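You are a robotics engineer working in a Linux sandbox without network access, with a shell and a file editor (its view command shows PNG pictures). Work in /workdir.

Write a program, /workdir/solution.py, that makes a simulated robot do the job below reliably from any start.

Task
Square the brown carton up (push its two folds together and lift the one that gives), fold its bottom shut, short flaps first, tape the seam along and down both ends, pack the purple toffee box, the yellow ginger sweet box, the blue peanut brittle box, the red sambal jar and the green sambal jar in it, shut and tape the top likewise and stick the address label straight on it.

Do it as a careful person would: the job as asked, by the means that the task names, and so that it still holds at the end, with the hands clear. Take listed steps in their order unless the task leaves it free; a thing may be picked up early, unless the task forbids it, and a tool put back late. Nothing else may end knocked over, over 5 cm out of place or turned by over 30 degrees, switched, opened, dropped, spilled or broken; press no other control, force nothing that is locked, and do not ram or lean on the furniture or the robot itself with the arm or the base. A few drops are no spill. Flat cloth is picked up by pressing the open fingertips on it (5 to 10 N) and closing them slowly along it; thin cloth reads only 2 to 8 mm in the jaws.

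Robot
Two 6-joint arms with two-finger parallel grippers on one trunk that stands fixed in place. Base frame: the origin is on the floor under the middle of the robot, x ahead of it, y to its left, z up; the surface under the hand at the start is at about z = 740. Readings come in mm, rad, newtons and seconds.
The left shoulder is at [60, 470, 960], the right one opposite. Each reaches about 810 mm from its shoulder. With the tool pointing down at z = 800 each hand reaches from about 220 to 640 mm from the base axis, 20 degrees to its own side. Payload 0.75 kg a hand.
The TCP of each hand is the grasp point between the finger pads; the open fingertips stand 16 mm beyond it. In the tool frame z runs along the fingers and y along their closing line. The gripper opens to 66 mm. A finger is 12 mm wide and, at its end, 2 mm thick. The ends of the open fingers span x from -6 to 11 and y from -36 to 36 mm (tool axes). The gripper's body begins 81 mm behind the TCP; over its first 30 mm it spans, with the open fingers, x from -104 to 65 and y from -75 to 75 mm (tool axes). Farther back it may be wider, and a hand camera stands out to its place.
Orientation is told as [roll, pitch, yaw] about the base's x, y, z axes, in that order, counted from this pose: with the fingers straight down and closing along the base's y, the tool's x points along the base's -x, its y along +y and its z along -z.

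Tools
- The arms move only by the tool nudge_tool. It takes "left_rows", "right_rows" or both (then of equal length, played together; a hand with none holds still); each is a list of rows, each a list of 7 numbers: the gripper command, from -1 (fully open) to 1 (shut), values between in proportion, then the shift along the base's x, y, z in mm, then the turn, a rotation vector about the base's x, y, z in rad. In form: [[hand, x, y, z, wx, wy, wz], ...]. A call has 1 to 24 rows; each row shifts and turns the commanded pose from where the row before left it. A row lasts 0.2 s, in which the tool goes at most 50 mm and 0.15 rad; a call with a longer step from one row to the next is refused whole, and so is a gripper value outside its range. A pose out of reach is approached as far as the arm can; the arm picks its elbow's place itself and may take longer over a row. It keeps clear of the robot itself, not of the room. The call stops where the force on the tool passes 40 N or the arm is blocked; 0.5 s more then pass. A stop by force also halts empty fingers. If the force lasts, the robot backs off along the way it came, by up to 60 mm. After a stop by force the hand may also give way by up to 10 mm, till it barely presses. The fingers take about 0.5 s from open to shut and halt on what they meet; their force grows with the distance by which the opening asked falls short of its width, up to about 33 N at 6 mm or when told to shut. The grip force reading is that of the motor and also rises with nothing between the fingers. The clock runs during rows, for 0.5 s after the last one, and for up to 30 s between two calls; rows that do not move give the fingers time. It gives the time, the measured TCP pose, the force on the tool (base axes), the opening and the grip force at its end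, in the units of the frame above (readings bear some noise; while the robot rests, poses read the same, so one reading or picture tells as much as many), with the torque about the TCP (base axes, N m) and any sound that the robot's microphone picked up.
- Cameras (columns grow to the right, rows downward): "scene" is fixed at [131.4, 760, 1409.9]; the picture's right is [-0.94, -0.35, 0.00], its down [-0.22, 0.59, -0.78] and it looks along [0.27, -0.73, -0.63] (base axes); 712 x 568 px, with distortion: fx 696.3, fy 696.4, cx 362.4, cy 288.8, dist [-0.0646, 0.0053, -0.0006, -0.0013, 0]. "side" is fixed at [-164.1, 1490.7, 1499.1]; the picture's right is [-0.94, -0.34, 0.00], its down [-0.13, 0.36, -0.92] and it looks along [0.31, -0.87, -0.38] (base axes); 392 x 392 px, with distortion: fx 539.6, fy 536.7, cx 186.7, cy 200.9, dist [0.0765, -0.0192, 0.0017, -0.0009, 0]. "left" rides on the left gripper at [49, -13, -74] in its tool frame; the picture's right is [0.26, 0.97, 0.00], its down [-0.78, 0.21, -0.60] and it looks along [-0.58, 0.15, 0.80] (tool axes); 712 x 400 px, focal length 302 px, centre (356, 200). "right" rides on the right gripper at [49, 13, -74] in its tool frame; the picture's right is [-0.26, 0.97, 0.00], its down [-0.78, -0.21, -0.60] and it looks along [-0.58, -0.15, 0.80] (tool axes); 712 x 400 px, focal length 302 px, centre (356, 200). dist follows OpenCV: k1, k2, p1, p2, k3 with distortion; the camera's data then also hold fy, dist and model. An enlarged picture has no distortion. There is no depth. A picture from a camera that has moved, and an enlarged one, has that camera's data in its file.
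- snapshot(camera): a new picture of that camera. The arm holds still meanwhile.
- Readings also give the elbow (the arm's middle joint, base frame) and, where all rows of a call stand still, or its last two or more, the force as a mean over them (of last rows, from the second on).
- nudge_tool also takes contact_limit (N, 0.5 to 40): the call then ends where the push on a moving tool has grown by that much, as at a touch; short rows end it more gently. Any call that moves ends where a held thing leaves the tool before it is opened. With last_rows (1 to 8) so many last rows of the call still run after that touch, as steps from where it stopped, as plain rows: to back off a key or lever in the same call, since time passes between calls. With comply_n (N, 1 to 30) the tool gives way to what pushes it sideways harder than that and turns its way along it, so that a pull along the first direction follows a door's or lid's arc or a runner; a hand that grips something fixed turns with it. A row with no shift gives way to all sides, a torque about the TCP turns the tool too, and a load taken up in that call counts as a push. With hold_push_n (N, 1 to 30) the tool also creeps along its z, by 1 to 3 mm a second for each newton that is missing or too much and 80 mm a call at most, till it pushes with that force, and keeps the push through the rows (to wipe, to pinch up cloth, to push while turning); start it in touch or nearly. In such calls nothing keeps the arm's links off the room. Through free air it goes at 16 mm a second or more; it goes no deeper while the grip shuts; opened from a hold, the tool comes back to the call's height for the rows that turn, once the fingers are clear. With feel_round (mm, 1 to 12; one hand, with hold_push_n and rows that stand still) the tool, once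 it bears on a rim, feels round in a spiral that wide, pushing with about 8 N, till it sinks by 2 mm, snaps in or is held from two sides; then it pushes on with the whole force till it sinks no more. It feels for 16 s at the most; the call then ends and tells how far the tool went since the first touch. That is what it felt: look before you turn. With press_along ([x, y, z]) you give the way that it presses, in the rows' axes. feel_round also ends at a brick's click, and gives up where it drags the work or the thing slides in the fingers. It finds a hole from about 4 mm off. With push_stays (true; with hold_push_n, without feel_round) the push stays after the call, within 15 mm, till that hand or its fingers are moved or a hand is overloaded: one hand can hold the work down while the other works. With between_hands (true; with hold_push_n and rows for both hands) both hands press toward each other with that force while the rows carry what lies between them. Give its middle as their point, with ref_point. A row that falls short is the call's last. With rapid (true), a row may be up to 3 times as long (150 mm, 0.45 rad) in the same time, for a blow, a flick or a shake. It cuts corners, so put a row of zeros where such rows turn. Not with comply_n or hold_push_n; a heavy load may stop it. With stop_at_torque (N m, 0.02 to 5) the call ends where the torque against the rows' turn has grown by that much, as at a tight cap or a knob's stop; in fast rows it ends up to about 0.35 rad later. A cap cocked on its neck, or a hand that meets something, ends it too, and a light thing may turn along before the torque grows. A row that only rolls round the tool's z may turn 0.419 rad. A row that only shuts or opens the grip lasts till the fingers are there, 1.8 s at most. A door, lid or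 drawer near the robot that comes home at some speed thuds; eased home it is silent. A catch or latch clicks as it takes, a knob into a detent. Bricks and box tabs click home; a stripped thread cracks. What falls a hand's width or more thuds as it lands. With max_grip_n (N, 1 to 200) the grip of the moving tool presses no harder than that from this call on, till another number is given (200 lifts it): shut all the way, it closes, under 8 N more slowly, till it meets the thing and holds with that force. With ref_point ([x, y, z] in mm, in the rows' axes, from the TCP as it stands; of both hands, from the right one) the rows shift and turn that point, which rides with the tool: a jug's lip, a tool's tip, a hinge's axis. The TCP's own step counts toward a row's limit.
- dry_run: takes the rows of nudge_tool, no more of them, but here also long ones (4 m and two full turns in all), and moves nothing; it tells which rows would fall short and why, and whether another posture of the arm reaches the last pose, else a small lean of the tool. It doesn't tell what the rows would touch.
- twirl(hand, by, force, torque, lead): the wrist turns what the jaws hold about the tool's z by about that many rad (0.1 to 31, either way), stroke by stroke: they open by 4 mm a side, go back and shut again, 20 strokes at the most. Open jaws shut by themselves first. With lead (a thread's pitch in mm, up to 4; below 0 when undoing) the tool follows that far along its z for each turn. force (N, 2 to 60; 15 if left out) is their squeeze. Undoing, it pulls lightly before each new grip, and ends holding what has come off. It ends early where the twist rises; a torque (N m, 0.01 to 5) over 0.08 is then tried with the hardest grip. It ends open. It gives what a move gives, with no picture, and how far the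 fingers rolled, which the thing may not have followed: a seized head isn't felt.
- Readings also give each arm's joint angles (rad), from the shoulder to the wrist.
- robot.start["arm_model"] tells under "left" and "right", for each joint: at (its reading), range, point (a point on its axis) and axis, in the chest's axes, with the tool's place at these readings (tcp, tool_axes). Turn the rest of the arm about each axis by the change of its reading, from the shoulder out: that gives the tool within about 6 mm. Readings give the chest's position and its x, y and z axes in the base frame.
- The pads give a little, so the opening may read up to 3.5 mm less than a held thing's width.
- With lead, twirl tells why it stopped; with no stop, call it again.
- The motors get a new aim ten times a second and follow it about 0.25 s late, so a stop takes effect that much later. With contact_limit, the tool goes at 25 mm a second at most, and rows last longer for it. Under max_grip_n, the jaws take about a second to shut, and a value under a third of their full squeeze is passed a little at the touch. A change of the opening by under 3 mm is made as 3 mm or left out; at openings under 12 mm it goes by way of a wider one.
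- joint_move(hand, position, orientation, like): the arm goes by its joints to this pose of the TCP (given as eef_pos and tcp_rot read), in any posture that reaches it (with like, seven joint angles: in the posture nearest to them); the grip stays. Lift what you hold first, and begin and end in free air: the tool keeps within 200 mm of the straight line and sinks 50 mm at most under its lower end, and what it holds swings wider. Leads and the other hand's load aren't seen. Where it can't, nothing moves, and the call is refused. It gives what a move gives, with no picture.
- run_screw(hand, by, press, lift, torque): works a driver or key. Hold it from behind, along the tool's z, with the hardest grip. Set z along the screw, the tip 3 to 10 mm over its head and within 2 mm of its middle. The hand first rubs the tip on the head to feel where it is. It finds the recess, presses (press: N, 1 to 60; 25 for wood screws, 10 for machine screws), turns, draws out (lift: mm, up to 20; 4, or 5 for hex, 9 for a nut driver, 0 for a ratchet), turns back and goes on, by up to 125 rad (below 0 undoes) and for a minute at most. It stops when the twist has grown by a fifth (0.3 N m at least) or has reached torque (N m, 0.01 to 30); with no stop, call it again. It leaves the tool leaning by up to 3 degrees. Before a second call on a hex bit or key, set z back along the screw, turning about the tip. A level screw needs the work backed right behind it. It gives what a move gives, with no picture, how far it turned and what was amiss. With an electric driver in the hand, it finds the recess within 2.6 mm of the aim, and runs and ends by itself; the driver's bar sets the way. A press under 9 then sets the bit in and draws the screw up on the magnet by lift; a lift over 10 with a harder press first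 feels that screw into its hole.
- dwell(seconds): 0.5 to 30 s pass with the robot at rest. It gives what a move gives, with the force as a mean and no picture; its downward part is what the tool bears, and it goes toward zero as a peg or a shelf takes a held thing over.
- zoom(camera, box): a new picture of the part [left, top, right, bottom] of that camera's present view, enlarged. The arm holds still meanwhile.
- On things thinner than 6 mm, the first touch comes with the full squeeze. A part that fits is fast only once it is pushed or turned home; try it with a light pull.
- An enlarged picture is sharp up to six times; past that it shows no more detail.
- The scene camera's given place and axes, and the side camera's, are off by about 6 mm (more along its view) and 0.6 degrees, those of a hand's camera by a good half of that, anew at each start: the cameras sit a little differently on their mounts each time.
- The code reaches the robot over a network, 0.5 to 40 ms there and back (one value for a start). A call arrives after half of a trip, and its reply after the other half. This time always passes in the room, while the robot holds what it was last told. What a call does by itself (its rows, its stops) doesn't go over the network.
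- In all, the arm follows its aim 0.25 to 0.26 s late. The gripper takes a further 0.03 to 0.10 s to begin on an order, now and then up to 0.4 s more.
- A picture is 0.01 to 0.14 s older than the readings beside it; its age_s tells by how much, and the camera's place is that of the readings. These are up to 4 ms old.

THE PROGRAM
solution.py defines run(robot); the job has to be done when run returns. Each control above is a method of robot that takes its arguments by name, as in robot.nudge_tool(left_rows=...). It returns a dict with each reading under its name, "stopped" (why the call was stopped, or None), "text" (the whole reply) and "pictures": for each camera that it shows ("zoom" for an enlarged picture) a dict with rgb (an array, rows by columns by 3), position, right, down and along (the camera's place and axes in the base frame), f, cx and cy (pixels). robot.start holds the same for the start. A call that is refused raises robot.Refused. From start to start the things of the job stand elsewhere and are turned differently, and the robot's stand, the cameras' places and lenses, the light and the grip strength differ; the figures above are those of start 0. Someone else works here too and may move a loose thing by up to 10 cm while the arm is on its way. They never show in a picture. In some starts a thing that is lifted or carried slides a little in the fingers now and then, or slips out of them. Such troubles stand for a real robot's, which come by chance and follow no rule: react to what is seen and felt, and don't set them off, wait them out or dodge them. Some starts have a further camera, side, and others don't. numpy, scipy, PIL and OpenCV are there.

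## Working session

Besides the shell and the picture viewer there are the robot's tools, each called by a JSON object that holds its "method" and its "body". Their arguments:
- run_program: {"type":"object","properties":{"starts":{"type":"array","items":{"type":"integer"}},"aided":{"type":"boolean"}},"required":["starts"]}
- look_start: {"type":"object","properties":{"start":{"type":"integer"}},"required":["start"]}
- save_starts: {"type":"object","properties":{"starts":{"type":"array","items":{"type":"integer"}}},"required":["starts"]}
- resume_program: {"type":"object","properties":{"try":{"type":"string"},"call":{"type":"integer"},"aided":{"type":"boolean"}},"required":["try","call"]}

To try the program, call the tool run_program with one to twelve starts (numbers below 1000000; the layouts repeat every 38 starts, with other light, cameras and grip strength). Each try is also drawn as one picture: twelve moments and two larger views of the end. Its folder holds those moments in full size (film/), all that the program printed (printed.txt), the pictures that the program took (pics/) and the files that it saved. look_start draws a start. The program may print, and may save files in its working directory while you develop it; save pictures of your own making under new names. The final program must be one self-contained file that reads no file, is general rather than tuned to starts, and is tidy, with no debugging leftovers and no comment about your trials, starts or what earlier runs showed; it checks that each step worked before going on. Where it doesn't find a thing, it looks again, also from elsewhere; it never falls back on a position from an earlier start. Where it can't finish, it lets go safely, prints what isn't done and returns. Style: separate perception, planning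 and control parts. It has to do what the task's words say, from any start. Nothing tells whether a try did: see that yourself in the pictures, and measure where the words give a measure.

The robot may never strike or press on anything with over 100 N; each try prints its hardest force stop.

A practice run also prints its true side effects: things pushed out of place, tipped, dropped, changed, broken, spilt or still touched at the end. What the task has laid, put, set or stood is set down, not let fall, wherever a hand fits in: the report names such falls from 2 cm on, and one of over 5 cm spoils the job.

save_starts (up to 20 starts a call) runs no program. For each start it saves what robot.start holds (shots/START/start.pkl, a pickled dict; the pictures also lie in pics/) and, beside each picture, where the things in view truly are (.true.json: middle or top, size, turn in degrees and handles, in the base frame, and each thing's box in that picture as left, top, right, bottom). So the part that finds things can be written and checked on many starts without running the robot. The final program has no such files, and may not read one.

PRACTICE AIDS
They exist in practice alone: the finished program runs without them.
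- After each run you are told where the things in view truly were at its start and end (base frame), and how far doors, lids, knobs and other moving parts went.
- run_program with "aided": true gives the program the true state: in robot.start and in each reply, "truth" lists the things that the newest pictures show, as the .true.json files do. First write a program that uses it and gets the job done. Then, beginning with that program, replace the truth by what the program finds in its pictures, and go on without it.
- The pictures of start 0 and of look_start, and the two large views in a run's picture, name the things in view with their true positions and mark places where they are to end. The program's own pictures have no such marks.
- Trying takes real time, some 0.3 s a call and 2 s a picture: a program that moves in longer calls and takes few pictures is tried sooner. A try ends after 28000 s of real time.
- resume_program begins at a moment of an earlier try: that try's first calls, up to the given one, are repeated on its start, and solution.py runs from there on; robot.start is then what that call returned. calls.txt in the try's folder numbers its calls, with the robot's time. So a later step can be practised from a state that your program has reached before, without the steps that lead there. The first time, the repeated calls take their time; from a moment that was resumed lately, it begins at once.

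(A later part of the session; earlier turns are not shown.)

```bash
cd /workdir; cat solution.py | tail -20; wc -l src/*; cat src/60_pack.py src/90_steps.py
```

```text
import sys,os;sys.path.insert(0,'/workdir/dev')
from wrap import *
def run(robot):
    s=os.getcwd().split('_')[-1];spec=[x for x in "085:turn_over".split() if glob.glob(f'/workdir/runs/{x.split(":")[0]}_{s}')]
    main(robot,resume=spec[0].replace(':',f'_{s}:') if spec else None,until="" or None)
  195 src/10_geometry.py
  193 src/20_perception.py
  207 src/22_models.py
   89 src/24_carton.py
  178 src/30_planning.py
  129 src/32_hands.py
  243 src/40_control.py
  168 src/50_job.py
   82 src/52_square.py
   86 src/54_flaps.py
  100 src/56_tape.py
   49 src/58_move.py
   31 src/60_pack.py
    2 src/90_steps.py
 1752 total

    def pack(self):
        """Puts the goods into the carton one by one."""
        for thing in self.place.goods:
            self.pack_one(thing)

    def pack_one(self, thing):
        rig, left, place = self.rig, self.left, self.place
        leans = [((SLOTS[thing.name.split()[0]][3] + more) * DEG, abs(more) / 10) for more in (0, -4, 5)]
        try:
            best_way(left, grasp_ways(thing, leans), place.obstacles(thing)[1:], tolerance=0.05)
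        except Trouble:
            self.carry(thing, left, parking_places(thing, place, left.shoulder, WORK_ZONES))
        held = self.pick(thing, left, leans)
        way = packing_way(place.carton, thing, held)
        rig.go(left, best_way(left, [(0, way, None)])[2], place.obstacles(thing), 15)
        rig.settle(left, within=3, tries=2)
        DEV.pk('above', thing)
        rig.line({left: way[1]})
        rig.line({left: way[2]}, 20)
        rig.settle(left, within=3, tries=1)
        DEV.pk('low', thing)
        rig.line({left: way[3]}, 8)
        DEV.pk('at', thing)
        rig.set_fingers({left: thing.size[1] + 12})
        left.unload()
        out = shifted(way[3], -way[3][1][:, 2] * 22)
        rig.follow({left: [out, shifted(out, Z * 20)]}, 10, learn=False)
        rig.line({left: shifted(out, Z * 170)}, 35)
        thing.place, thing.yaw, thing.level = at_height(way[3][0], FLOOR), place.carton.yaw, FLOOR
        DEV.pk('out', thing)

    STEPS = ("survey", "clear_room", "square_up", "stand_up", "fold_short_flaps", "fold_long_flaps", "take_gun", "bring_gun", "lay_tape", "put_gun_back", "turn_over", "pack")
```

```bash
cd /workdir; cat src/10_geometry.py src/30_planning.py
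```

```text
"""Set up a carton, pack it, tape it and label it with two arms.

The file has five parts: geometry and kinematics, perception, planning, control and the job itself.
Lengths are in mm, angles in rad and forces in N. A pose is a pair (position, rotation matrix).
"""
import itertools
import re

import cv2
import numpy as np
from scipy.optimize import minimize
from scipy.spatial import cKDTree
from scipy.spatial.transform import Rotation

# ======================================================================================================
# Geometry and kinematics
# ======================================================================================================

DEG = np.pi / 180
X, Y, Z = np.eye(3)
TABLE = 740.0
SIDES = ("left", "right")


class Trouble(Exception):
    """A step did not work out."""


def vec(*values):
    return np.array(values, float)


def norm(v):
    return float(np.linalg.norm(v))


def unit(v):
    return np.asarray(v, float) / np.linalg.norm(v)


def flat(v):
    return vec(v[0], v[1], 0)


def at_height(p, z):
    return vec(p[0], p[1], z)


def cross(a, b):
    return np.array([a[1] * b[2] - a[2] * b[1], a[2] * b[0] - a[0] * b[2], a[0] * b[1] - a[1] * b[0]])


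def wrap(angle, period=2 * np.pi):
    return (angle + period / 2) % period - period / 2


def rot(v):
    """The matrix of a rotation vector."""
    return cv2.Rodrigues(np.asarray(v, float))[0]


def rotvec(matrix):
    return Rotation.from_matrix(matrix).as_rotvec()


def rot_y(a):
    c, s = np.cos(a), np.sin(a)
    return np.array([[c, 0, s], [0, 1, 0], [-s, 0, c]])


def rot_z(a):
    c, s = np.cos(a), np.sin(a)
    return np.array([[c, -s, 0], [s, c, 0], [0, 0, 1]])


def heading(yaw):
    return vec(np.cos(yaw), np.sin(yaw), 0)


def mix(a, b, angle):
    """The direction that is turned by the angle from a toward b."""
    return a * np.cos(angle) + b * np.sin(angle)


def frame(z, y=None, x=None):
    """Axes with the given z, and with y or x as near as can be to the one given."""
    z = unit(z)
    if y is None:
        y = cross(z, x)
    y = unit(y - z * (y @ z))
    return np.column_stack([cross(y, z), y, z])


def blend(a, b, t):
    """The pose that lies the share t of the way from a to b."""
    return a[0] + (b[0] - a[0]) * t, rot(rotvec(b[1] @ a[1].T) * t) @ a[1]


def shifted(pose, by):
    return pose[0] + by, pose[1]


def turned(pose, matrix, about):
    return about + matrix @ (pose[0] - about), matrix @ pose[1]


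def placed(point, axes, local):
    """The pose with these axes that has its own point `local` at `point`."""
    return point - axes @ local, axes


def chained(pose, local):
    """The pose that is `local` in the frame of `pose`."""
    return pose[0] + pose[1] @ local[0], pose[1] @ local[1]


def inverse(pose):
    return -pose[1].T @ pose[0], pose[1].T


def box_corners(size):
    return np.array(list(itertools.product((-0.5, 0.5), repeat=3))) * size


UPPER_ARM, FOREARM, WRIST, ELBOW_OFFSET = 305.9, 300.0, 199.8, 0.1965
JOINT_LOW = vec(-3.0, -1.76, 0.42, -3.0, -1.78, -3.0)
JOINT_HIGH = vec(3.0, 1.17, 3.03, 3.0, 2.14, 3.0)
TIP = vec(2.5, 0, 16)


class Kinematics:
    """One arm. Joint angles are as they are read; `zero` is what the true angles have beyond that."""

    def __init__(self, side):
        self.sign = 1 if side == "right" else -1
        self.shoulder = vec(60, -470 * self.sign, 960)
        self.zero = np.zeros(6)

    def chain(self, q):
        """TCP, tool axes, elbow, wrist and the six joint axes at the true angles q."""
        base = rot_z(self.sign * q[0])
        elbow = self.shoulder + (base @ rot_y(q[1] + ELBOW_OFFSET))[:, 2] * UPPER_ARM
        fore = base @ rot_y(q[1] + q[2])
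        wrist = elbow + fore[:, 2] * FOREARM
        rolled = fore @ rot_z(self.sign * q[3])
        tool = rolled @ rot_y(q[4]) @ rot_z(self.sign * q[5])
        axes = [Z * self.sign, base[:, 1], base[:, 1], fore[:, 2] * self.sign, rolled[:, 1], tool[:, 2] * self.sign]
        return wrist + tool[:, 2] * WRIST, tool, elbow, wrist, axes

    def pose(self, q):
        return self.chain(q + self.zero)[:2]

    def read_pose(self, q):
        """The pose that the robot itself reckons from these angles."""
        return self.chain(q)[:2]

    def solutions(self, pose):
        """The joint angles for a pose, with the wrist bent forward and backward; none if out of reach."""
        reach = pose[0] - pose[1][:, 2] * WRIST - self.shoulder
        d, r = norm(reach), np.hypot(*reach[:2])
        if not 30 < d < UPPER_ARM + FOREARM - 0.1:
            return []
        turn = np.arctan2(reach[1], reach[0])
        upper = np.arctan2(r, reach[2]) - np.arccos((UPPER_ARM ** 2 + d * d - FOREARM ** 2) / (2 * UPPER_ARM * d))
        fore = np.arctan2(r - UPPER_ARM * np.sin(upper), reach[2] - UPPER_ARM * np.cos(upper))
        fore = upper + (fore - upper) % (2 * np.pi)
        m = (rot_z(turn) @ rot_y(fore)).T @ pose[1]
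        return [vec(self.sign * turn, upper - ELBOW_OFFSET, fore - upper + ELBOW_OFFSET,
                    self.sign * np.arctan2(b * m[1, 2], b * m[0, 2]), b * np.arccos(np.clip(m[2, 2], -1, 1)),
                    self.sign * np.arctan2(b * m[2, 1], -b * m[2, 0])) - self.zero for b in (1, -1)]

    def nearest(self, start, pose, point=TIP):
        """Angles near `start` that bring the tool's `point` to where the pose has it, and the axes nearly."""
        q, goal = start.copy(), pose[0] + pose[1] @ point
        for _ in range(30):
            p, tool, elbow, wrist, axes = self.chain(q + self.zero)
            p = p + tool @ point
            pivots = (self.shoulder, self.shoulder, elbow, wrist, wrist, wrist)
            jacobian = np.array([np.r_[cross(a, p - o), 150 * a] for a, o in zip(axes, pivots)]).T
            miss = np.r_[goal - p, 150 * rotvec(pose[1] @ tool.T)]
            pull, normal = jacobian.T @ miss + 50 * (start - q), jacobian.T @ jacobian + 50 * np.eye(6)
            step = np.linalg.solve(normal, pull)
            held = (q <= JOINT_LOW) & (step < 0) | (q >= JOINT_HIGH) & (step > 0)
            if held.any():
                step = np.linalg.solve(normal + np.diag(held * 1e10), pull)
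            q = np.clip(q + step * min(1, 0.3 / (np.abs(step).max() + 1e-9)), JOINT_LOW, JOINT_HIGH)
            if np.abs(step).max() < 2e-4:
                break
        return q


def joint_margin(q):
    return float(np.minimum(q - JOINT_LOW, JOINT_HIGH - q).min())


# ======================================================================================================
# Planning
# ======================================================================================================

class Block:
    """An upright box that the arms keep clear of."""

    def __init__(self, centre, size, yaw=0.0):
        self.centre, self.half, self.axes = np.asarray(centre, float), np.asarray(size, float) / 2, rot_z(yaw)

    def distance(self, points):
        beyond = np.abs((points - self.centre) @ self.axes) - self.half
        return np.linalg.norm(np.maximum(beyond, 0), axis=1) + np.minimum(beyond.max(axis=1), 0)


class Cloud:
    """Points seen on something that the arms keep clear of."""

    def __init__(self, points):
        self.tree = cKDTree(points)

    def distance(self, points):
        return self.tree.query(points)[0] - 15


TABLE_BLOCK = Block((600, 0, TABLE - 200), (1000, 3000, 400))
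STAND = [Block((0, 0, 700), (260, 1200, 280)), Block((-160, 0, 1100), (200, 240, 700))]


def hand_balls(gap):
    """Balls (x, y, z, radius in the tool frame) that cover a hand whose fingers are `gap` apart."""
    finger = [(2.5, 2, 11, 6), (2.5, 5, -2, 10), (2.5, 9, -20, 13), (2.5, 14, -40, 17), (2.5, 19, -64, 21)]
    body = [(0, 56, -96, 22), (0, -56, -96, 22), (0, 22, -98, 25), (0, -22, -98, 25), (30, 0, -100, 22),
            (55, 9, -85, 17), (55, -9, -85, 17), (-50, 0, -118, 26), (-86, 0, -117, 28), (0, 0, -140, 42),
            (0, 0, -190, 46)]
    return np.array([(x, s * (y + gap / 2), z, r) for x, y, z, r in finger for s in (1, -1)] + body, float)


def hand_clearance(pose, gap, obstacles):
    balls = hand_balls(gap)
    points = pose[0] + balls[:, :3] @ pose[1].T
    return min(float((o.distance(points) - balls[:, 3]).min()) for o in obstacles)


def arm_balls(arm, q):
    """Centres and radii of balls that cover an arm and its load."""
    p, tool, elbow, wrist, _ = arm.chain(q + arm.zero)
    hand = np.vstack([hand_balls(arm.width), arm.load])
    links = [wrist + (elbow - wrist) * t for t in (0.2, 0.4, 0.6, 0.8, 1)] + [(elbow + arm.shoulder) / 2]
    return np.vstack([p + hand[:, :3] @ tool.T, links]), np.r_[hand[:, 3], 42, 42, 44, 46, 55, 50]


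def arm_clearance(arm, q, obstacles, other=None):
    """How far the arm stays from the obstacles, and from the balls of the other arm."""
    points, radii = arm_balls(arm, q)
    least = min(float((o.distance(points) - radii).min()) for o in obstacles)
    if other is not None:
        apart = np.linalg.norm(points[:, None] - other[0][None], axis=2) - radii[:, None] - other[1][None]
        least = min(least, float(apart.min()) - 10)
    return least


def joint_distance(a, b):
    return float(np.abs((a - b) * (1, 1, 0.8, 0.4, 0.5, 0.25)).max())


def plan_route(arm, goal, obstacles, other, wanted=35.0):
    """Joint waypoints that take the arm to `goal` through free air."""
    rng = np.random.default_rng(0)
    ends = [arm_clearance(arm, q, obstacles, other) for q in (arm.q, goal)]

    def free(a, b):
        for t in np.linspace(0, 1, int(joint_distance(a, b) / 0.05) + 2):
            q = a + (b - a) * t
            allowed = min(wanted, *(c - 4 + 60 * joint_distance(q, e) for c, e in zip(ends, (arm.q, goal))))
            if arm_clearance(arm, q, obstacles, other) < allowed:
                return False
        return True

    def raised(q, by):
        return arm.nearest(q, shifted(arm.pose(q), by))

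    if free(arm.q, goal):
        return [goal]
    for height in (60, 130, 200, 280):
        first, last = raised(arm.q, Z * height), raised(goal, Z * height)
        for way in ([first, goal], [last, goal], [first, last, goal]):
            if all(free(a, b) for a, b in zip([arm.q] + way, way)):
                return way
    for attempt in range(150):
        first, last = (raised(q, rng.normal(0, 50, 3) + Z * 90) for q in (arm.q, goal))
        middle = np.clip((first + last) / 2 + rng.normal(0, 0.2 + attempt / 250, 6), JOINT_LOW, JOINT_HIGH)
        way = [first, middle, last, goal]
        if all(free(a, b) for a, b in zip([arm.q] + way, way)):
            return way
    raise Trouble("no free way for an arm")


def posture_for(arm, poses, tolerance=0.12):
    """Joint angles at the first of the poses from which the arm can pass through them all, and their cost."""
    best = (None, np.inf)
    reach = poses[0][0] - poses[0][1][:, 2] * WRIST - arm.shoulder
    within = shifted(poses[0], -unit(reach) * max(0.0, norm(reach) - 590))
    for seed in arm.solutions(within):
        q, first, cost = np.clip(seed, JOINT_LOW, JOINT_HIGH), None, 0.3 * (seed[4] < 0)
        worst = 0.0
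        for pose in poses:
            q = arm.nearest(q, pose)
            first = q if first is None else first
            got = arm.pose(q)
            miss = max(norm(rotvec(got[1] @ pose[1].T)), norm(got[0] + got[1] @ TIP - pose[0] - pose[1] @ TIP) / 30)
            worst = max(worst, np.inf if miss > tolerance else 5 * miss + max(0, 0.25 - joint_margin(q))
                        + 2 * max(0, 0.3 - abs(q[4])))
        if cost + worst < best[1]:
            best = (first, cost + worst)
    return best


def best_way(arm, ways, obstacles=(), gap=66.0, wanted=12.0, tolerance=0.12):
    """Of several (cost, poses, anything), the one that suits the arm best: its poses, the rest and its first angles."""
    rated = []
    for cost, poses, extra in ways:
        clear = min(hand_clearance(pose, gap, obstacles) for pose in poses) if obstacles else wanted
        if clear > -6:
            rated.append((cost + max(0.0, wanted - clear) / 8, poses, extra))
    best = (np.inf, None)
    for cost, poses, extra in sorted(rated, key=lambda way: way[0]):
        if cost >= best[0]:
            break
        q, strain = posture_for(arm, poses, tolerance)
        if q is not None:
            total = cost + strain + 0.1 * joint_distance(q, arm.q) + 0.2 * max(0.0, abs(q[3]) - 1.2)
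            if total < best[0] and arm_clearance(arm, q, STAND) > 5:
                best = (total, (poses, extra, q))
    if best[1] is None:
        raise Trouble("no way for the hand to get there")
    return best[1]


def leaning(yaw, lean):
    """Tool axes with x toward the yaw, and the fingers leaning from straight down toward it."""
    return frame(mix(-Z, heading(yaw), lean), x=heading(yaw))


def grasp_ways(thing, leans):
    """Ways down onto a piece of goods, as (cost, [above, at], lean)."""
    grip = thing.place + Z * (44 if thing.round else 24)
    for yaw in np.arange(0, 2 * np.pi, np.pi / 8) if thing.round else (thing.yaw, thing.yaw + np.pi):
        for lean, cost in leans:
            at = grip, leaning(yaw, lean)
            yield cost, [(at_height(grip, thing.level + 108), at[1]), at], lean


def in_the_way(thing, zones):
    outline = np.array([(x, y, 0) for x in (-0.5, 0, 0.5) for y in (-0.5, 0, 0.5)]) * thing.size * (0.85 if thing.round else 1)
    return min(zone.distance(thing.place + outline @ rot_z(thing.yaw).T).min() for zone in zones)


def parking_places(thing, place, shoulder, zones):
    """Free places (cost, point, yaw) for a piece of goods outside the zones, the best first."""
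    others = [other.block() for other in place.goods if other is not thing] + [place.clutter] * (place.clutter is not None)
    places = []
    for x, y in itertools.product(np.arange(place.low[0], 640, 15), np.arange(250, place.high[1], 15)):
        point = vec(x, y, TABLE)
        radius = norm(flat(point - shoulder))
        for yaw in (0, np.pi / 2) if 230 < radius < 560 else ():
            body, jaws = (point + Z * 20 + np.array([(a, b, 0) for a in (-1, 0, 1) for b in (-1, 0, 1)]) * half @ rot_z(yaw).T
                          for half in (thing.size / 2, vec(15, 52, 0)))
            room = min((body[:, :2] - place.low).min() - 12, (place.high - body[:, :2]).min() - 12,
                       *(zone.distance(body).min() for zone in zones),
                       *(other.distance(np.vstack([body, jaws])).min() - 8 for other in others))
            if room > 0:
                crowding = sum(max(0, 32 - other.distance(body).min()) for other in others)
                places.append((max(0, 12 - room) / 12 + crowding / 12 + max(0, radius - 480) / 100
                               + norm(point - thing.place) / 600 - min(room, 40) / 400, point, yaw))
    return sorted(places, key=lambda entry: entry[0])
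```

```bash
cd /workdir; cat src/32_hands.py src/40_control.py
```

```text
class FoldHands:
    """Poses of the two hands at the folds of the flat carton; u runs from the left fold to the right one.

    The right hand leans so that its outer fingertip is `bite` lower than the inner one, which lies on the carton.
    """

    GAP = 30

    def __init__(self, left, right, blank, bite):
        self.left, self.right = left, right
        self.u = heading(BLANK_YAW + wrap(blank.yaw - BLANK_YAW, np.pi))
        self.v, self.steep = cross(Z, self.u), np.arccos(bite / self.GAP) / DEG
        left.point = vec(2.5, -2 * np.sign(self.stop(Z)[1][:, 1] @ self.u), 16)
        right.point = vec(2.5, self.GAP / 2 * np.sign(self.lifter(Z)[1][:, 1] @ self.u), 16)

    def stop(self, point, slope=52):
        return placed(point, frame(mix(self.u, -Z, slope * DEG), x=-self.v), self.left.point)

    def lifter(self, point, slope=None, lean=0):
        axes = frame(mix(-self.u, -Z, (slope or self.steep) * DEG), x=-self.v)
        return placed(point, rot(self.u * lean * DEG) @ axes, self.right.point)

    def on_arc(self, hinge, degrees, more=0):
        return self.lifter(hinge + mix(self.u, Z, degrees * DEG) * (2 * HALF_WIDTH + more),
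                           np.interp(degrees, (45, 90), (72, 83)), np.interp(degrees, (90, 135), (0, -18)))


class FlapHand:
    """Poses in which a fingertip lies on the outer face of one of the carton's upper flaps.

    `stances` tells, for some angles of the flap, how far the hand leans outward and along the hinge. With a gap,
    the flap begins between the fingers; without, the shut fingers push with their edge.
    """

    def __init__(self, arm, carton, k, gap, offset, stances, flip=1):
        self.arm, self.carton, self.k, self.gap, self.offset, self.flip = arm, carton, k, gap, offset, flip
        self.stances, self.degrees = np.transpose(stances), carton.upper[k] / DEG - 12

    def pose(self, degrees, radius=66.0, lean=None):
        hinge, onward, normal = self.carton.flap(self.k, degrees * DEG)
        _, outward, along = self.carton.side(self.k)
        usual, slant = (np.interp(degrees, self.stances[0], row) for row in self.stances[1:])
        down = -Z - outward * np.tan((usual if lean is None else lean) * DEG) - along * np.tan(slant * DEG)
        spot = hinge + onward * radius + normal * BOARD + along * self.offset
        if self.gap:
            return placed(spot, frame(down, y=outward * self.flip), vec(2.5, self.flip * self.gap / 2, 16))
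        return placed(spot, frame(down, x=-outward), vec(np.interp(degrees, (50, 100), (10, -5)), 0, 16))

    def resistance(self, degrees):
        """The force that the hand has to exert."""
        return -self.carton.flap(self.k, degrees * DEG)[2] * (3.5 if self.k in SHORT else 5.5)



class GunHand:
    """Poses of the tool that holds the tape gun."""

    BALLS = np.array([(20, 0, 29, 45), (35, 9, 29, 56), (-110, -17, 29, 22), (-145, -17, 29, 18), (100, -25, 29, 35), (141, -50, 29, 28)])

    def __init__(self, arm, seat):
        self.seat = seat
        arm.point, arm.weight = seat[0] + seat[1] @ ROLLER, 4.6
        arm.load = np.c_[seat[0] + self.BALLS[:, :3] @ seat[1].T, self.BALLS[:, 3]]

    def lying(self, gun):
        return chained((gun.place, rot_z(gun.yaw)), inverse(self.seat))

    def rolling(self, carton, along, up, degrees):
        """The roller is over the seam's line, and the gun points down, turned by `degrees` toward the far end."""
        s = carton.axes[:, 0]
        x, y = mix(-Z, s, degrees * DEG), mix(s, Z, degrees * DEG)
        return chained(placed(carton.at(along, 0, up), np.column_stack([x, y, cross(x, y)]), ROLLER), inverse(self.seat))



class Clamp:
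    """Poses in which the hands squeeze the long walls: two fingertips of the left hand against one of the right."""

    def __init__(self, along, up):
        self.spot = vec(along, 0, up)

    def left(self, pose, pitch, away=0.0):
        centre, axes = pose
        n = axes[:, 1]
        return placed(centre + axes @ self.spot + n * (HALF_WIDTH + BOARD + 3 + away),
                      frame(mix(-n, -axes[:, 2], pitch * DEG), y=-axes[:, 0]), TIP)

    def right(self, pose, away=0.0):
        centre, axes = pose
        n = axes[:, 1]
        return placed(centre + axes @ self.spot - n * (HALF_WIDTH + BOARD + 3 + away),
                      frame(mix(mix(n, cross(Z, n), 22 * DEG), -Z, 40 * DEG), x=cross(Z, n)), TIP)


def sliding(carton, place, yaw):
    """Poses of the carton on its way over the table to a place."""
    end = at_height(place, carton.centre[2]), rot_z(yaw)
    return [blend(carton.pose, end, t) for t in np.linspace(0, 1, 7)[1:]]


def turning_over(pose, spot):
    """Poses of the carton, each with the angle turned, while its far end goes up and over."""
    corners = box_corners(vec(250, 180, 2 * HALF_HEIGHT + FLAP + BOARD)) - Z * (FLAP - BOARD) / 2 - spot
    for t in np.linspace(0, 1, 17)[1:]:
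        angle = np.interp(t, (1 / 8, 7 / 8), (0, np.pi))
        axes = pose[1] @ rot_y(-angle)
        height = TABLE - (corners @ axes.T)[:, 2].min() + np.interp(t, (0, 1 / 8, 7 / 8, 1), (0, 35, 35, 0))
        yield placed(at_height(pose[0], height), axes, spot), angle


FLOOR = TABLE + 2 * BOARD
SLOTS = {"purple": (54, 42, 22, 12), "yellow": (58, -42, 22, 14), "blue": (-58, 44, 23, 14),
         "red": (-20, -22, 10, 0), "green": (-82, -22, 10, 20)}


def packing_way(carton, thing, held):
    """Tool poses above and in the carton that put a held piece of goods at its place.

    The hand is too wide to come down upright beside a wall. So it leans toward the middle, along the seam by the
    way it has taken the thing and across it by tilting the thing, which rocks back when it is let go.
    """
    along, across, tilt, _ = SLOTS[thing.name.split()[0]]
    s, tilt = carton.axes[:, 0], tilt * DEG
    axes = rot_z(carton.yaw) @ held[1].T
    axes = axes if axes[:, 0] @ s * along > 0 else rot_z(np.pi) @ axes
    height = (thing.size[1] * np.sin(tilt) + thing.size[2] * np.cos(tilt)) / 2
    at = placed(at_height(carton.at(along, across, 0), FLOOR + height), rot(s * tilt * np.sign(across)) @ axes,
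                held[0] + held[1][:, 2] * thing.size[2] / 2)
    return [shifted(at, Z * lift) for lift in (205, 110, 25, 0)]
# ======================================================================================================
# Control
# ======================================================================================================

STIFFNESS = vec(62, 215, 190, 27, 60, 8) * 1000
FRICTION = vec(0.24, 0.28, 0.38, 0.2, 0.1, 0.22) * DEG
OVERTRAVEL = vec(0.04, 0.04, 0.13, 0.04, 0.04, 0.04)


class Arm(Kinematics):
    """An arm with its readings and with what it has been told. `point` is the spot of the tool that is steered."""

    def __init__(self, side):
        super().__init__(side)
        self.side, self.point = side, TIP
        self.q = self.sent = self.goal = self.last = None
        self.bias, self.sense = np.zeros(6), np.zeros(6)
        self.depth = self.effort = 0.0
        self.grip = -1.0
        self.width = self.squeeze = 0.0
        self.force = np.zeros(3)
        self.load, self.weight = np.zeros((0, 4)), 0.0

    def read(self, reply):
        self.q = np.delete(np.array(reply[self.side + "_joint angles"], float), 2)
        self.width, self.squeeze = reply[self.side + "_grip_width"], reply[self.side + "_finger_force"]
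        self.force = np.array(reply[self.side + "_contact_force"], float)

    def forget_aim(self):
        self.sent, self.goal, self.last = self.q.copy(), self.q.copy(), self.q.copy()
        self.bias, self.depth, self.effort = np.zeros(6), 0.0, 0.0

    def unload(self):
        self.load, self.weight, self.point = np.zeros((0, 4)), 0.0, TIP

    def open_to(self, gap):
        self.grip = float(np.clip(1 - gap / 33, -1, 1))

    @property
    def now(self):
        return self.pose(self.q)

    @property
    def aim(self):
        return self.pose(self.goal)

    @property
    def where(self):
        p, axes = self.now
        return p + axes @ self.point

    @property
    def miss(self):
        """From where the steered point is to where it should be."""
        p, axes = self.aim
        return p + axes @ self.point - self.where

    def command(self, q, force=np.zeros(3)):
        """The angles to ask for so that the soft joints come to q, against their friction and a force to exert."""
        p, tool, elbow, wrist, axes = self.chain(q)
        self.sense = np.clip(self.sense + (q + self.bias - self.last) / (0.35 * DEG), -1, 1)
        self.last = q + self.bias
        sag = vec(-0.08, 0.8 - norm(flat((p + wrist) / 2 - self.shoulder)) / 250, -0.4, 0.2, 0, -0.15) * DEG
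        middle = p + tool @ self.load[0, :3] if len(self.load) else p
        torques = [cross(axis, p + tool @ self.point - pivot) @ force + cross(axis, middle - pivot)[2] * self.weight
                   for axis, pivot in zip(axes, (self.shoulder, self.shoulder, elbow, wrist, wrist, wrist))]
        asked = self.last + sag + self.sense * FRICTION + torques / STIFFNESS
        return np.clip(asked, JOINT_LOW - OVERTRAVEL, JOINT_HIGH + 0.04)

    def correct(self, push=None):
        """Learns from the last move. Along a push the aim follows the tool, and the force is corrected instead."""
        goal, miss = self.goal, self.miss
        if push is not None:
            along, newtons = push
            self.depth = float(np.clip(-miss @ along, -40, 40))
            if not self.weight:
                self.effort = float(np.clip(self.effort + 0.4 * (newtons + self.force @ along), -8, 5))
            aside = miss + along * self.depth
            goal = self.nearest(goal, shifted(self.aim, along * self.depth - aside / max(1, norm(aside) / 3)), self.point)
        elif self.force @ unit(miss + 1e-9) < -22:
            return
        self.bias = np.clip(self.bias + 0.7 * (goal - self.q), -0.1, 0.1)


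class Rig:
    """Both arms. The joints are soft, so every call ends with a correction for the next one."""

    def __init__(self, robot):
        self.robot = robot
        self.left, self.right = self.arms = [Arm(side) for side in SIDES]
        self.heard = ""
        self.take(robot.start)
        for arm in self.arms:
            arm.forget_aim()
        for side in SIDES:
            self.take(robot.joint_move(hand=side, position=list(robot.start[side + "_eef_pos"]),
                                       orientation=list(robot.start[side + "_tcp_rot"])))

    def other(self, arm):
        return self.right if arm is self.left else self.left

    def take(self, reply):
        for arm in self.arms:
            arm.read(reply)
        self.heard += "".join(line for line in reply["text"].split("\n") if line.startswith("heard"))

    def wait(self, seconds):
        self.take(self.robot.dwell(seconds=seconds))

    def play(self, ways, pace, **options):
        """Takes the arms through their joint waypoints together, at `pace` mm a row at most."""
        steps = {arm: [arm.sent] for arm in ways}
        for goals in zip(*ways.values()):
            count = max(self._row_count(arm, steps[arm][-1], q, pace) for arm, q in zip(ways, goals))
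            for arm, q in zip(ways, goals):
                steps[arm] += list(np.linspace(steps[arm][-1], q, count + 1)[1:])
        for first in range(0, len(next(iter(steps.values()))) - 1, 24):
            rows = {}
            for arm in ways:
                poses = [arm.read_pose(q) for q in steps[arm][first:first + 25]]
                rows[arm.side + "_rows"] = [[arm.grip, *map(float, b[0] - a[0]), *map(float, rotvec(b[1] @ a[1].T))]
                                            for a, b in zip(poses, poses[1:])]
                arm.sent = steps[arm][first:first + 25][-1]
            reply = self.robot.nudge_tool(**rows, **options)
            self.take(reply)
            if reply["stopped"]:
                stop = re.search(r"row (\d+) .(\w+) hand.: the held thing left", reply["stopped"])
                if stop and not len(dict(zip(SIDES, self.arms))[stop[2]].load):
                    for arm in ways:
                        arm.sent = arm.q.copy()
                    return self.play({arm: steps[arm][first + int(stop[1]):] for arm in ways}, pace, **options)
                for arm in ways:
                    arm.forget_aim()
                raise Trouble("an arm was stopped: " + reply["stopped"])

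    @staticmethod
    def _row_count(arm, a, b, pace):
        poses = [arm.read_pose(q) for q in np.linspace(a, b, 9)]
        need = max(max(norm(n[0] - p[0]) / pace, norm(rotvec(n[1] @ p[1].T)) / min(0.14, pace / 200))
                   for p, n in zip(poses, poses[1:]))
        return max(1, int(np.ceil(8 * need)), int(np.ceil(np.abs(a - b).max() / 0.2)))

    def swing(self, ways, pace=46):
        """Moves through free air by joint waypoints."""
        for arm, way in ways.items():
            arm.bias, arm.depth, arm.effort, arm.goal = arm.bias * (0, 0.4, 0.4, 0, 0, 0), 0.0, 0.0, way[-1]
        self.play({arm: [arm.command(q) for q in way] for arm, way in ways.items()}, pace)
        for arm in ways:
            arm.correct()

    def follow(self, paths, pace=25, push=None, brace=None, learn=True):
        """Moves the tools through poses.

        `push` maps an arm to a direction and the force to keep along it, `brace` to a force that it will have to exert.
        """
        push, brace, ways = push or {}, brace or {}, {arm: [] for arm in paths}
        for arm, poses in paths.items():
            along, newtons = push.get(arm, (np.zeros(3), 0.0))
            if arm not in push:
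                arm.depth = arm.effort = 0.0
            for pose in poses:
                arm.goal = arm.nearest(arm.goal, pose, arm.point)
                deeper = arm.nearest(arm.goal, shifted(pose, along * arm.depth), arm.point)
                ways[arm].append(arm.command(deeper, along * (newtons + arm.effort) + brace.get(arm, 0)))
        self.play(ways, pace)
        for arm in paths if learn else ():
            arm.correct(push.get(arm))

    def line(self, goals, pace=25, push=None, brace=None):
        """Moves the tools straight to their poses."""
        count = max(max(norm(pose[0] - arm.aim[0]) / 40, norm(rotvec(pose[1] @ arm.aim[1].T)) / 0.25)
                    for arm, pose in goals.items())
        shares = np.linspace(0, 1, int(count) + 2)[1:]
        self.follow({arm: [blend(arm.aim, pose, t) for t in shares] for arm, pose in goals.items()}, pace, push, brace)

    def settle(self, *arms, within=2.0, tries=4):
        """Corrects until the tools are where they should be."""
        for _ in range(tries):
            off = [arm for arm in arms if norm(arm.miss) > within or np.abs(arm.goal - arm.q).max() > within / 60]
            if not off:
                return
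            self.follow({arm: [arm.aim] for arm in off})

    def press(self, push, tries=4):
        """Pushes the tools on from where they should be until they bear on something."""
        for _ in range(tries):
            before = {arm: arm.depth for arm in push}
            self.follow({arm: [arm.aim] for arm in push}, push=push)
            if all(abs(arm.depth - before[arm]) < 1.5 for arm in push):
                return

    @staticmethod
    def ease(*arms):
        """Ends the arms' pushes: their aims stay where the pushes have taken the tools."""
        for arm in arms:
            arm.goal = arm.nearest(arm.goal, shifted(arm.aim, -arm.miss), arm.point)
            arm.depth = arm.effort = 0.0

    def set_fingers(self, gaps, newtons=200):
        """Opens or shuts fingers while the tools stand still."""
        for arm, gap in gaps.items():
            arm.open_to(gap)
        self.play({arm: [arm.sent] * (2 if newtons == 200 else 5) for arm in gaps}, 25, max_grip_n=newtons)

    def go(self, arm, q, obstacles, wanted=35.0, pace=46):
        """Takes an arm round the obstacles and the other arm to these joint angles."""
        other = self.other(arm)
        self.swing({arm: plan_route(arm, np.asarray(q, float), obstacles, arm_balls(other, other.q), wanted)}, pace)


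class Eyes:
    """The cameras, with what is known of their errors."""

    def __init__(self, rig):
        self.rig, self.errors, self.gains = rig, {}, {}

    def look(self, source):
        arm = dict(zip(SIDES, self.rig.arms)).get(source)
        view = View(self.rig.robot.snapshot(camera=source)["pictures"][source], source, arm, self.gains.get(source, 1.0))
        if self.errors:
            view.place, view.axes = view.corrected(self.errors[source], arm)
        return view

    def look_all(self):
        return [self.look(source) for source in ("scene",) + SIDES]

    def calibrate(self, views):
        """Learns the errors of cameras and joints from the views and corrects these; returns points seen in them."""
        arms = dict(zip(SIDES, self.rig.arms))
        self.gains = {source: white_balance([v for v in views if v.source == source]) for source in ("scene",) + SIDES}
        for view in views:
            view.colours = sort_colours(view.rgb * self.gains[view.source])
        calibration = Calibration(views, arms)
        if calibration.agree.sum() < 200:
            raise Trouble("the pictures have too little in common to calibrate the arms")
        self.errors = calibration.errors
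        for view in views:
            view.place, view.axes = view.corrected(self.errors[view.source], arms.get(view.source))
        for side, arm in arms.items():
            arm.zero = self.errors[side][6:]
        return calibration.points
```

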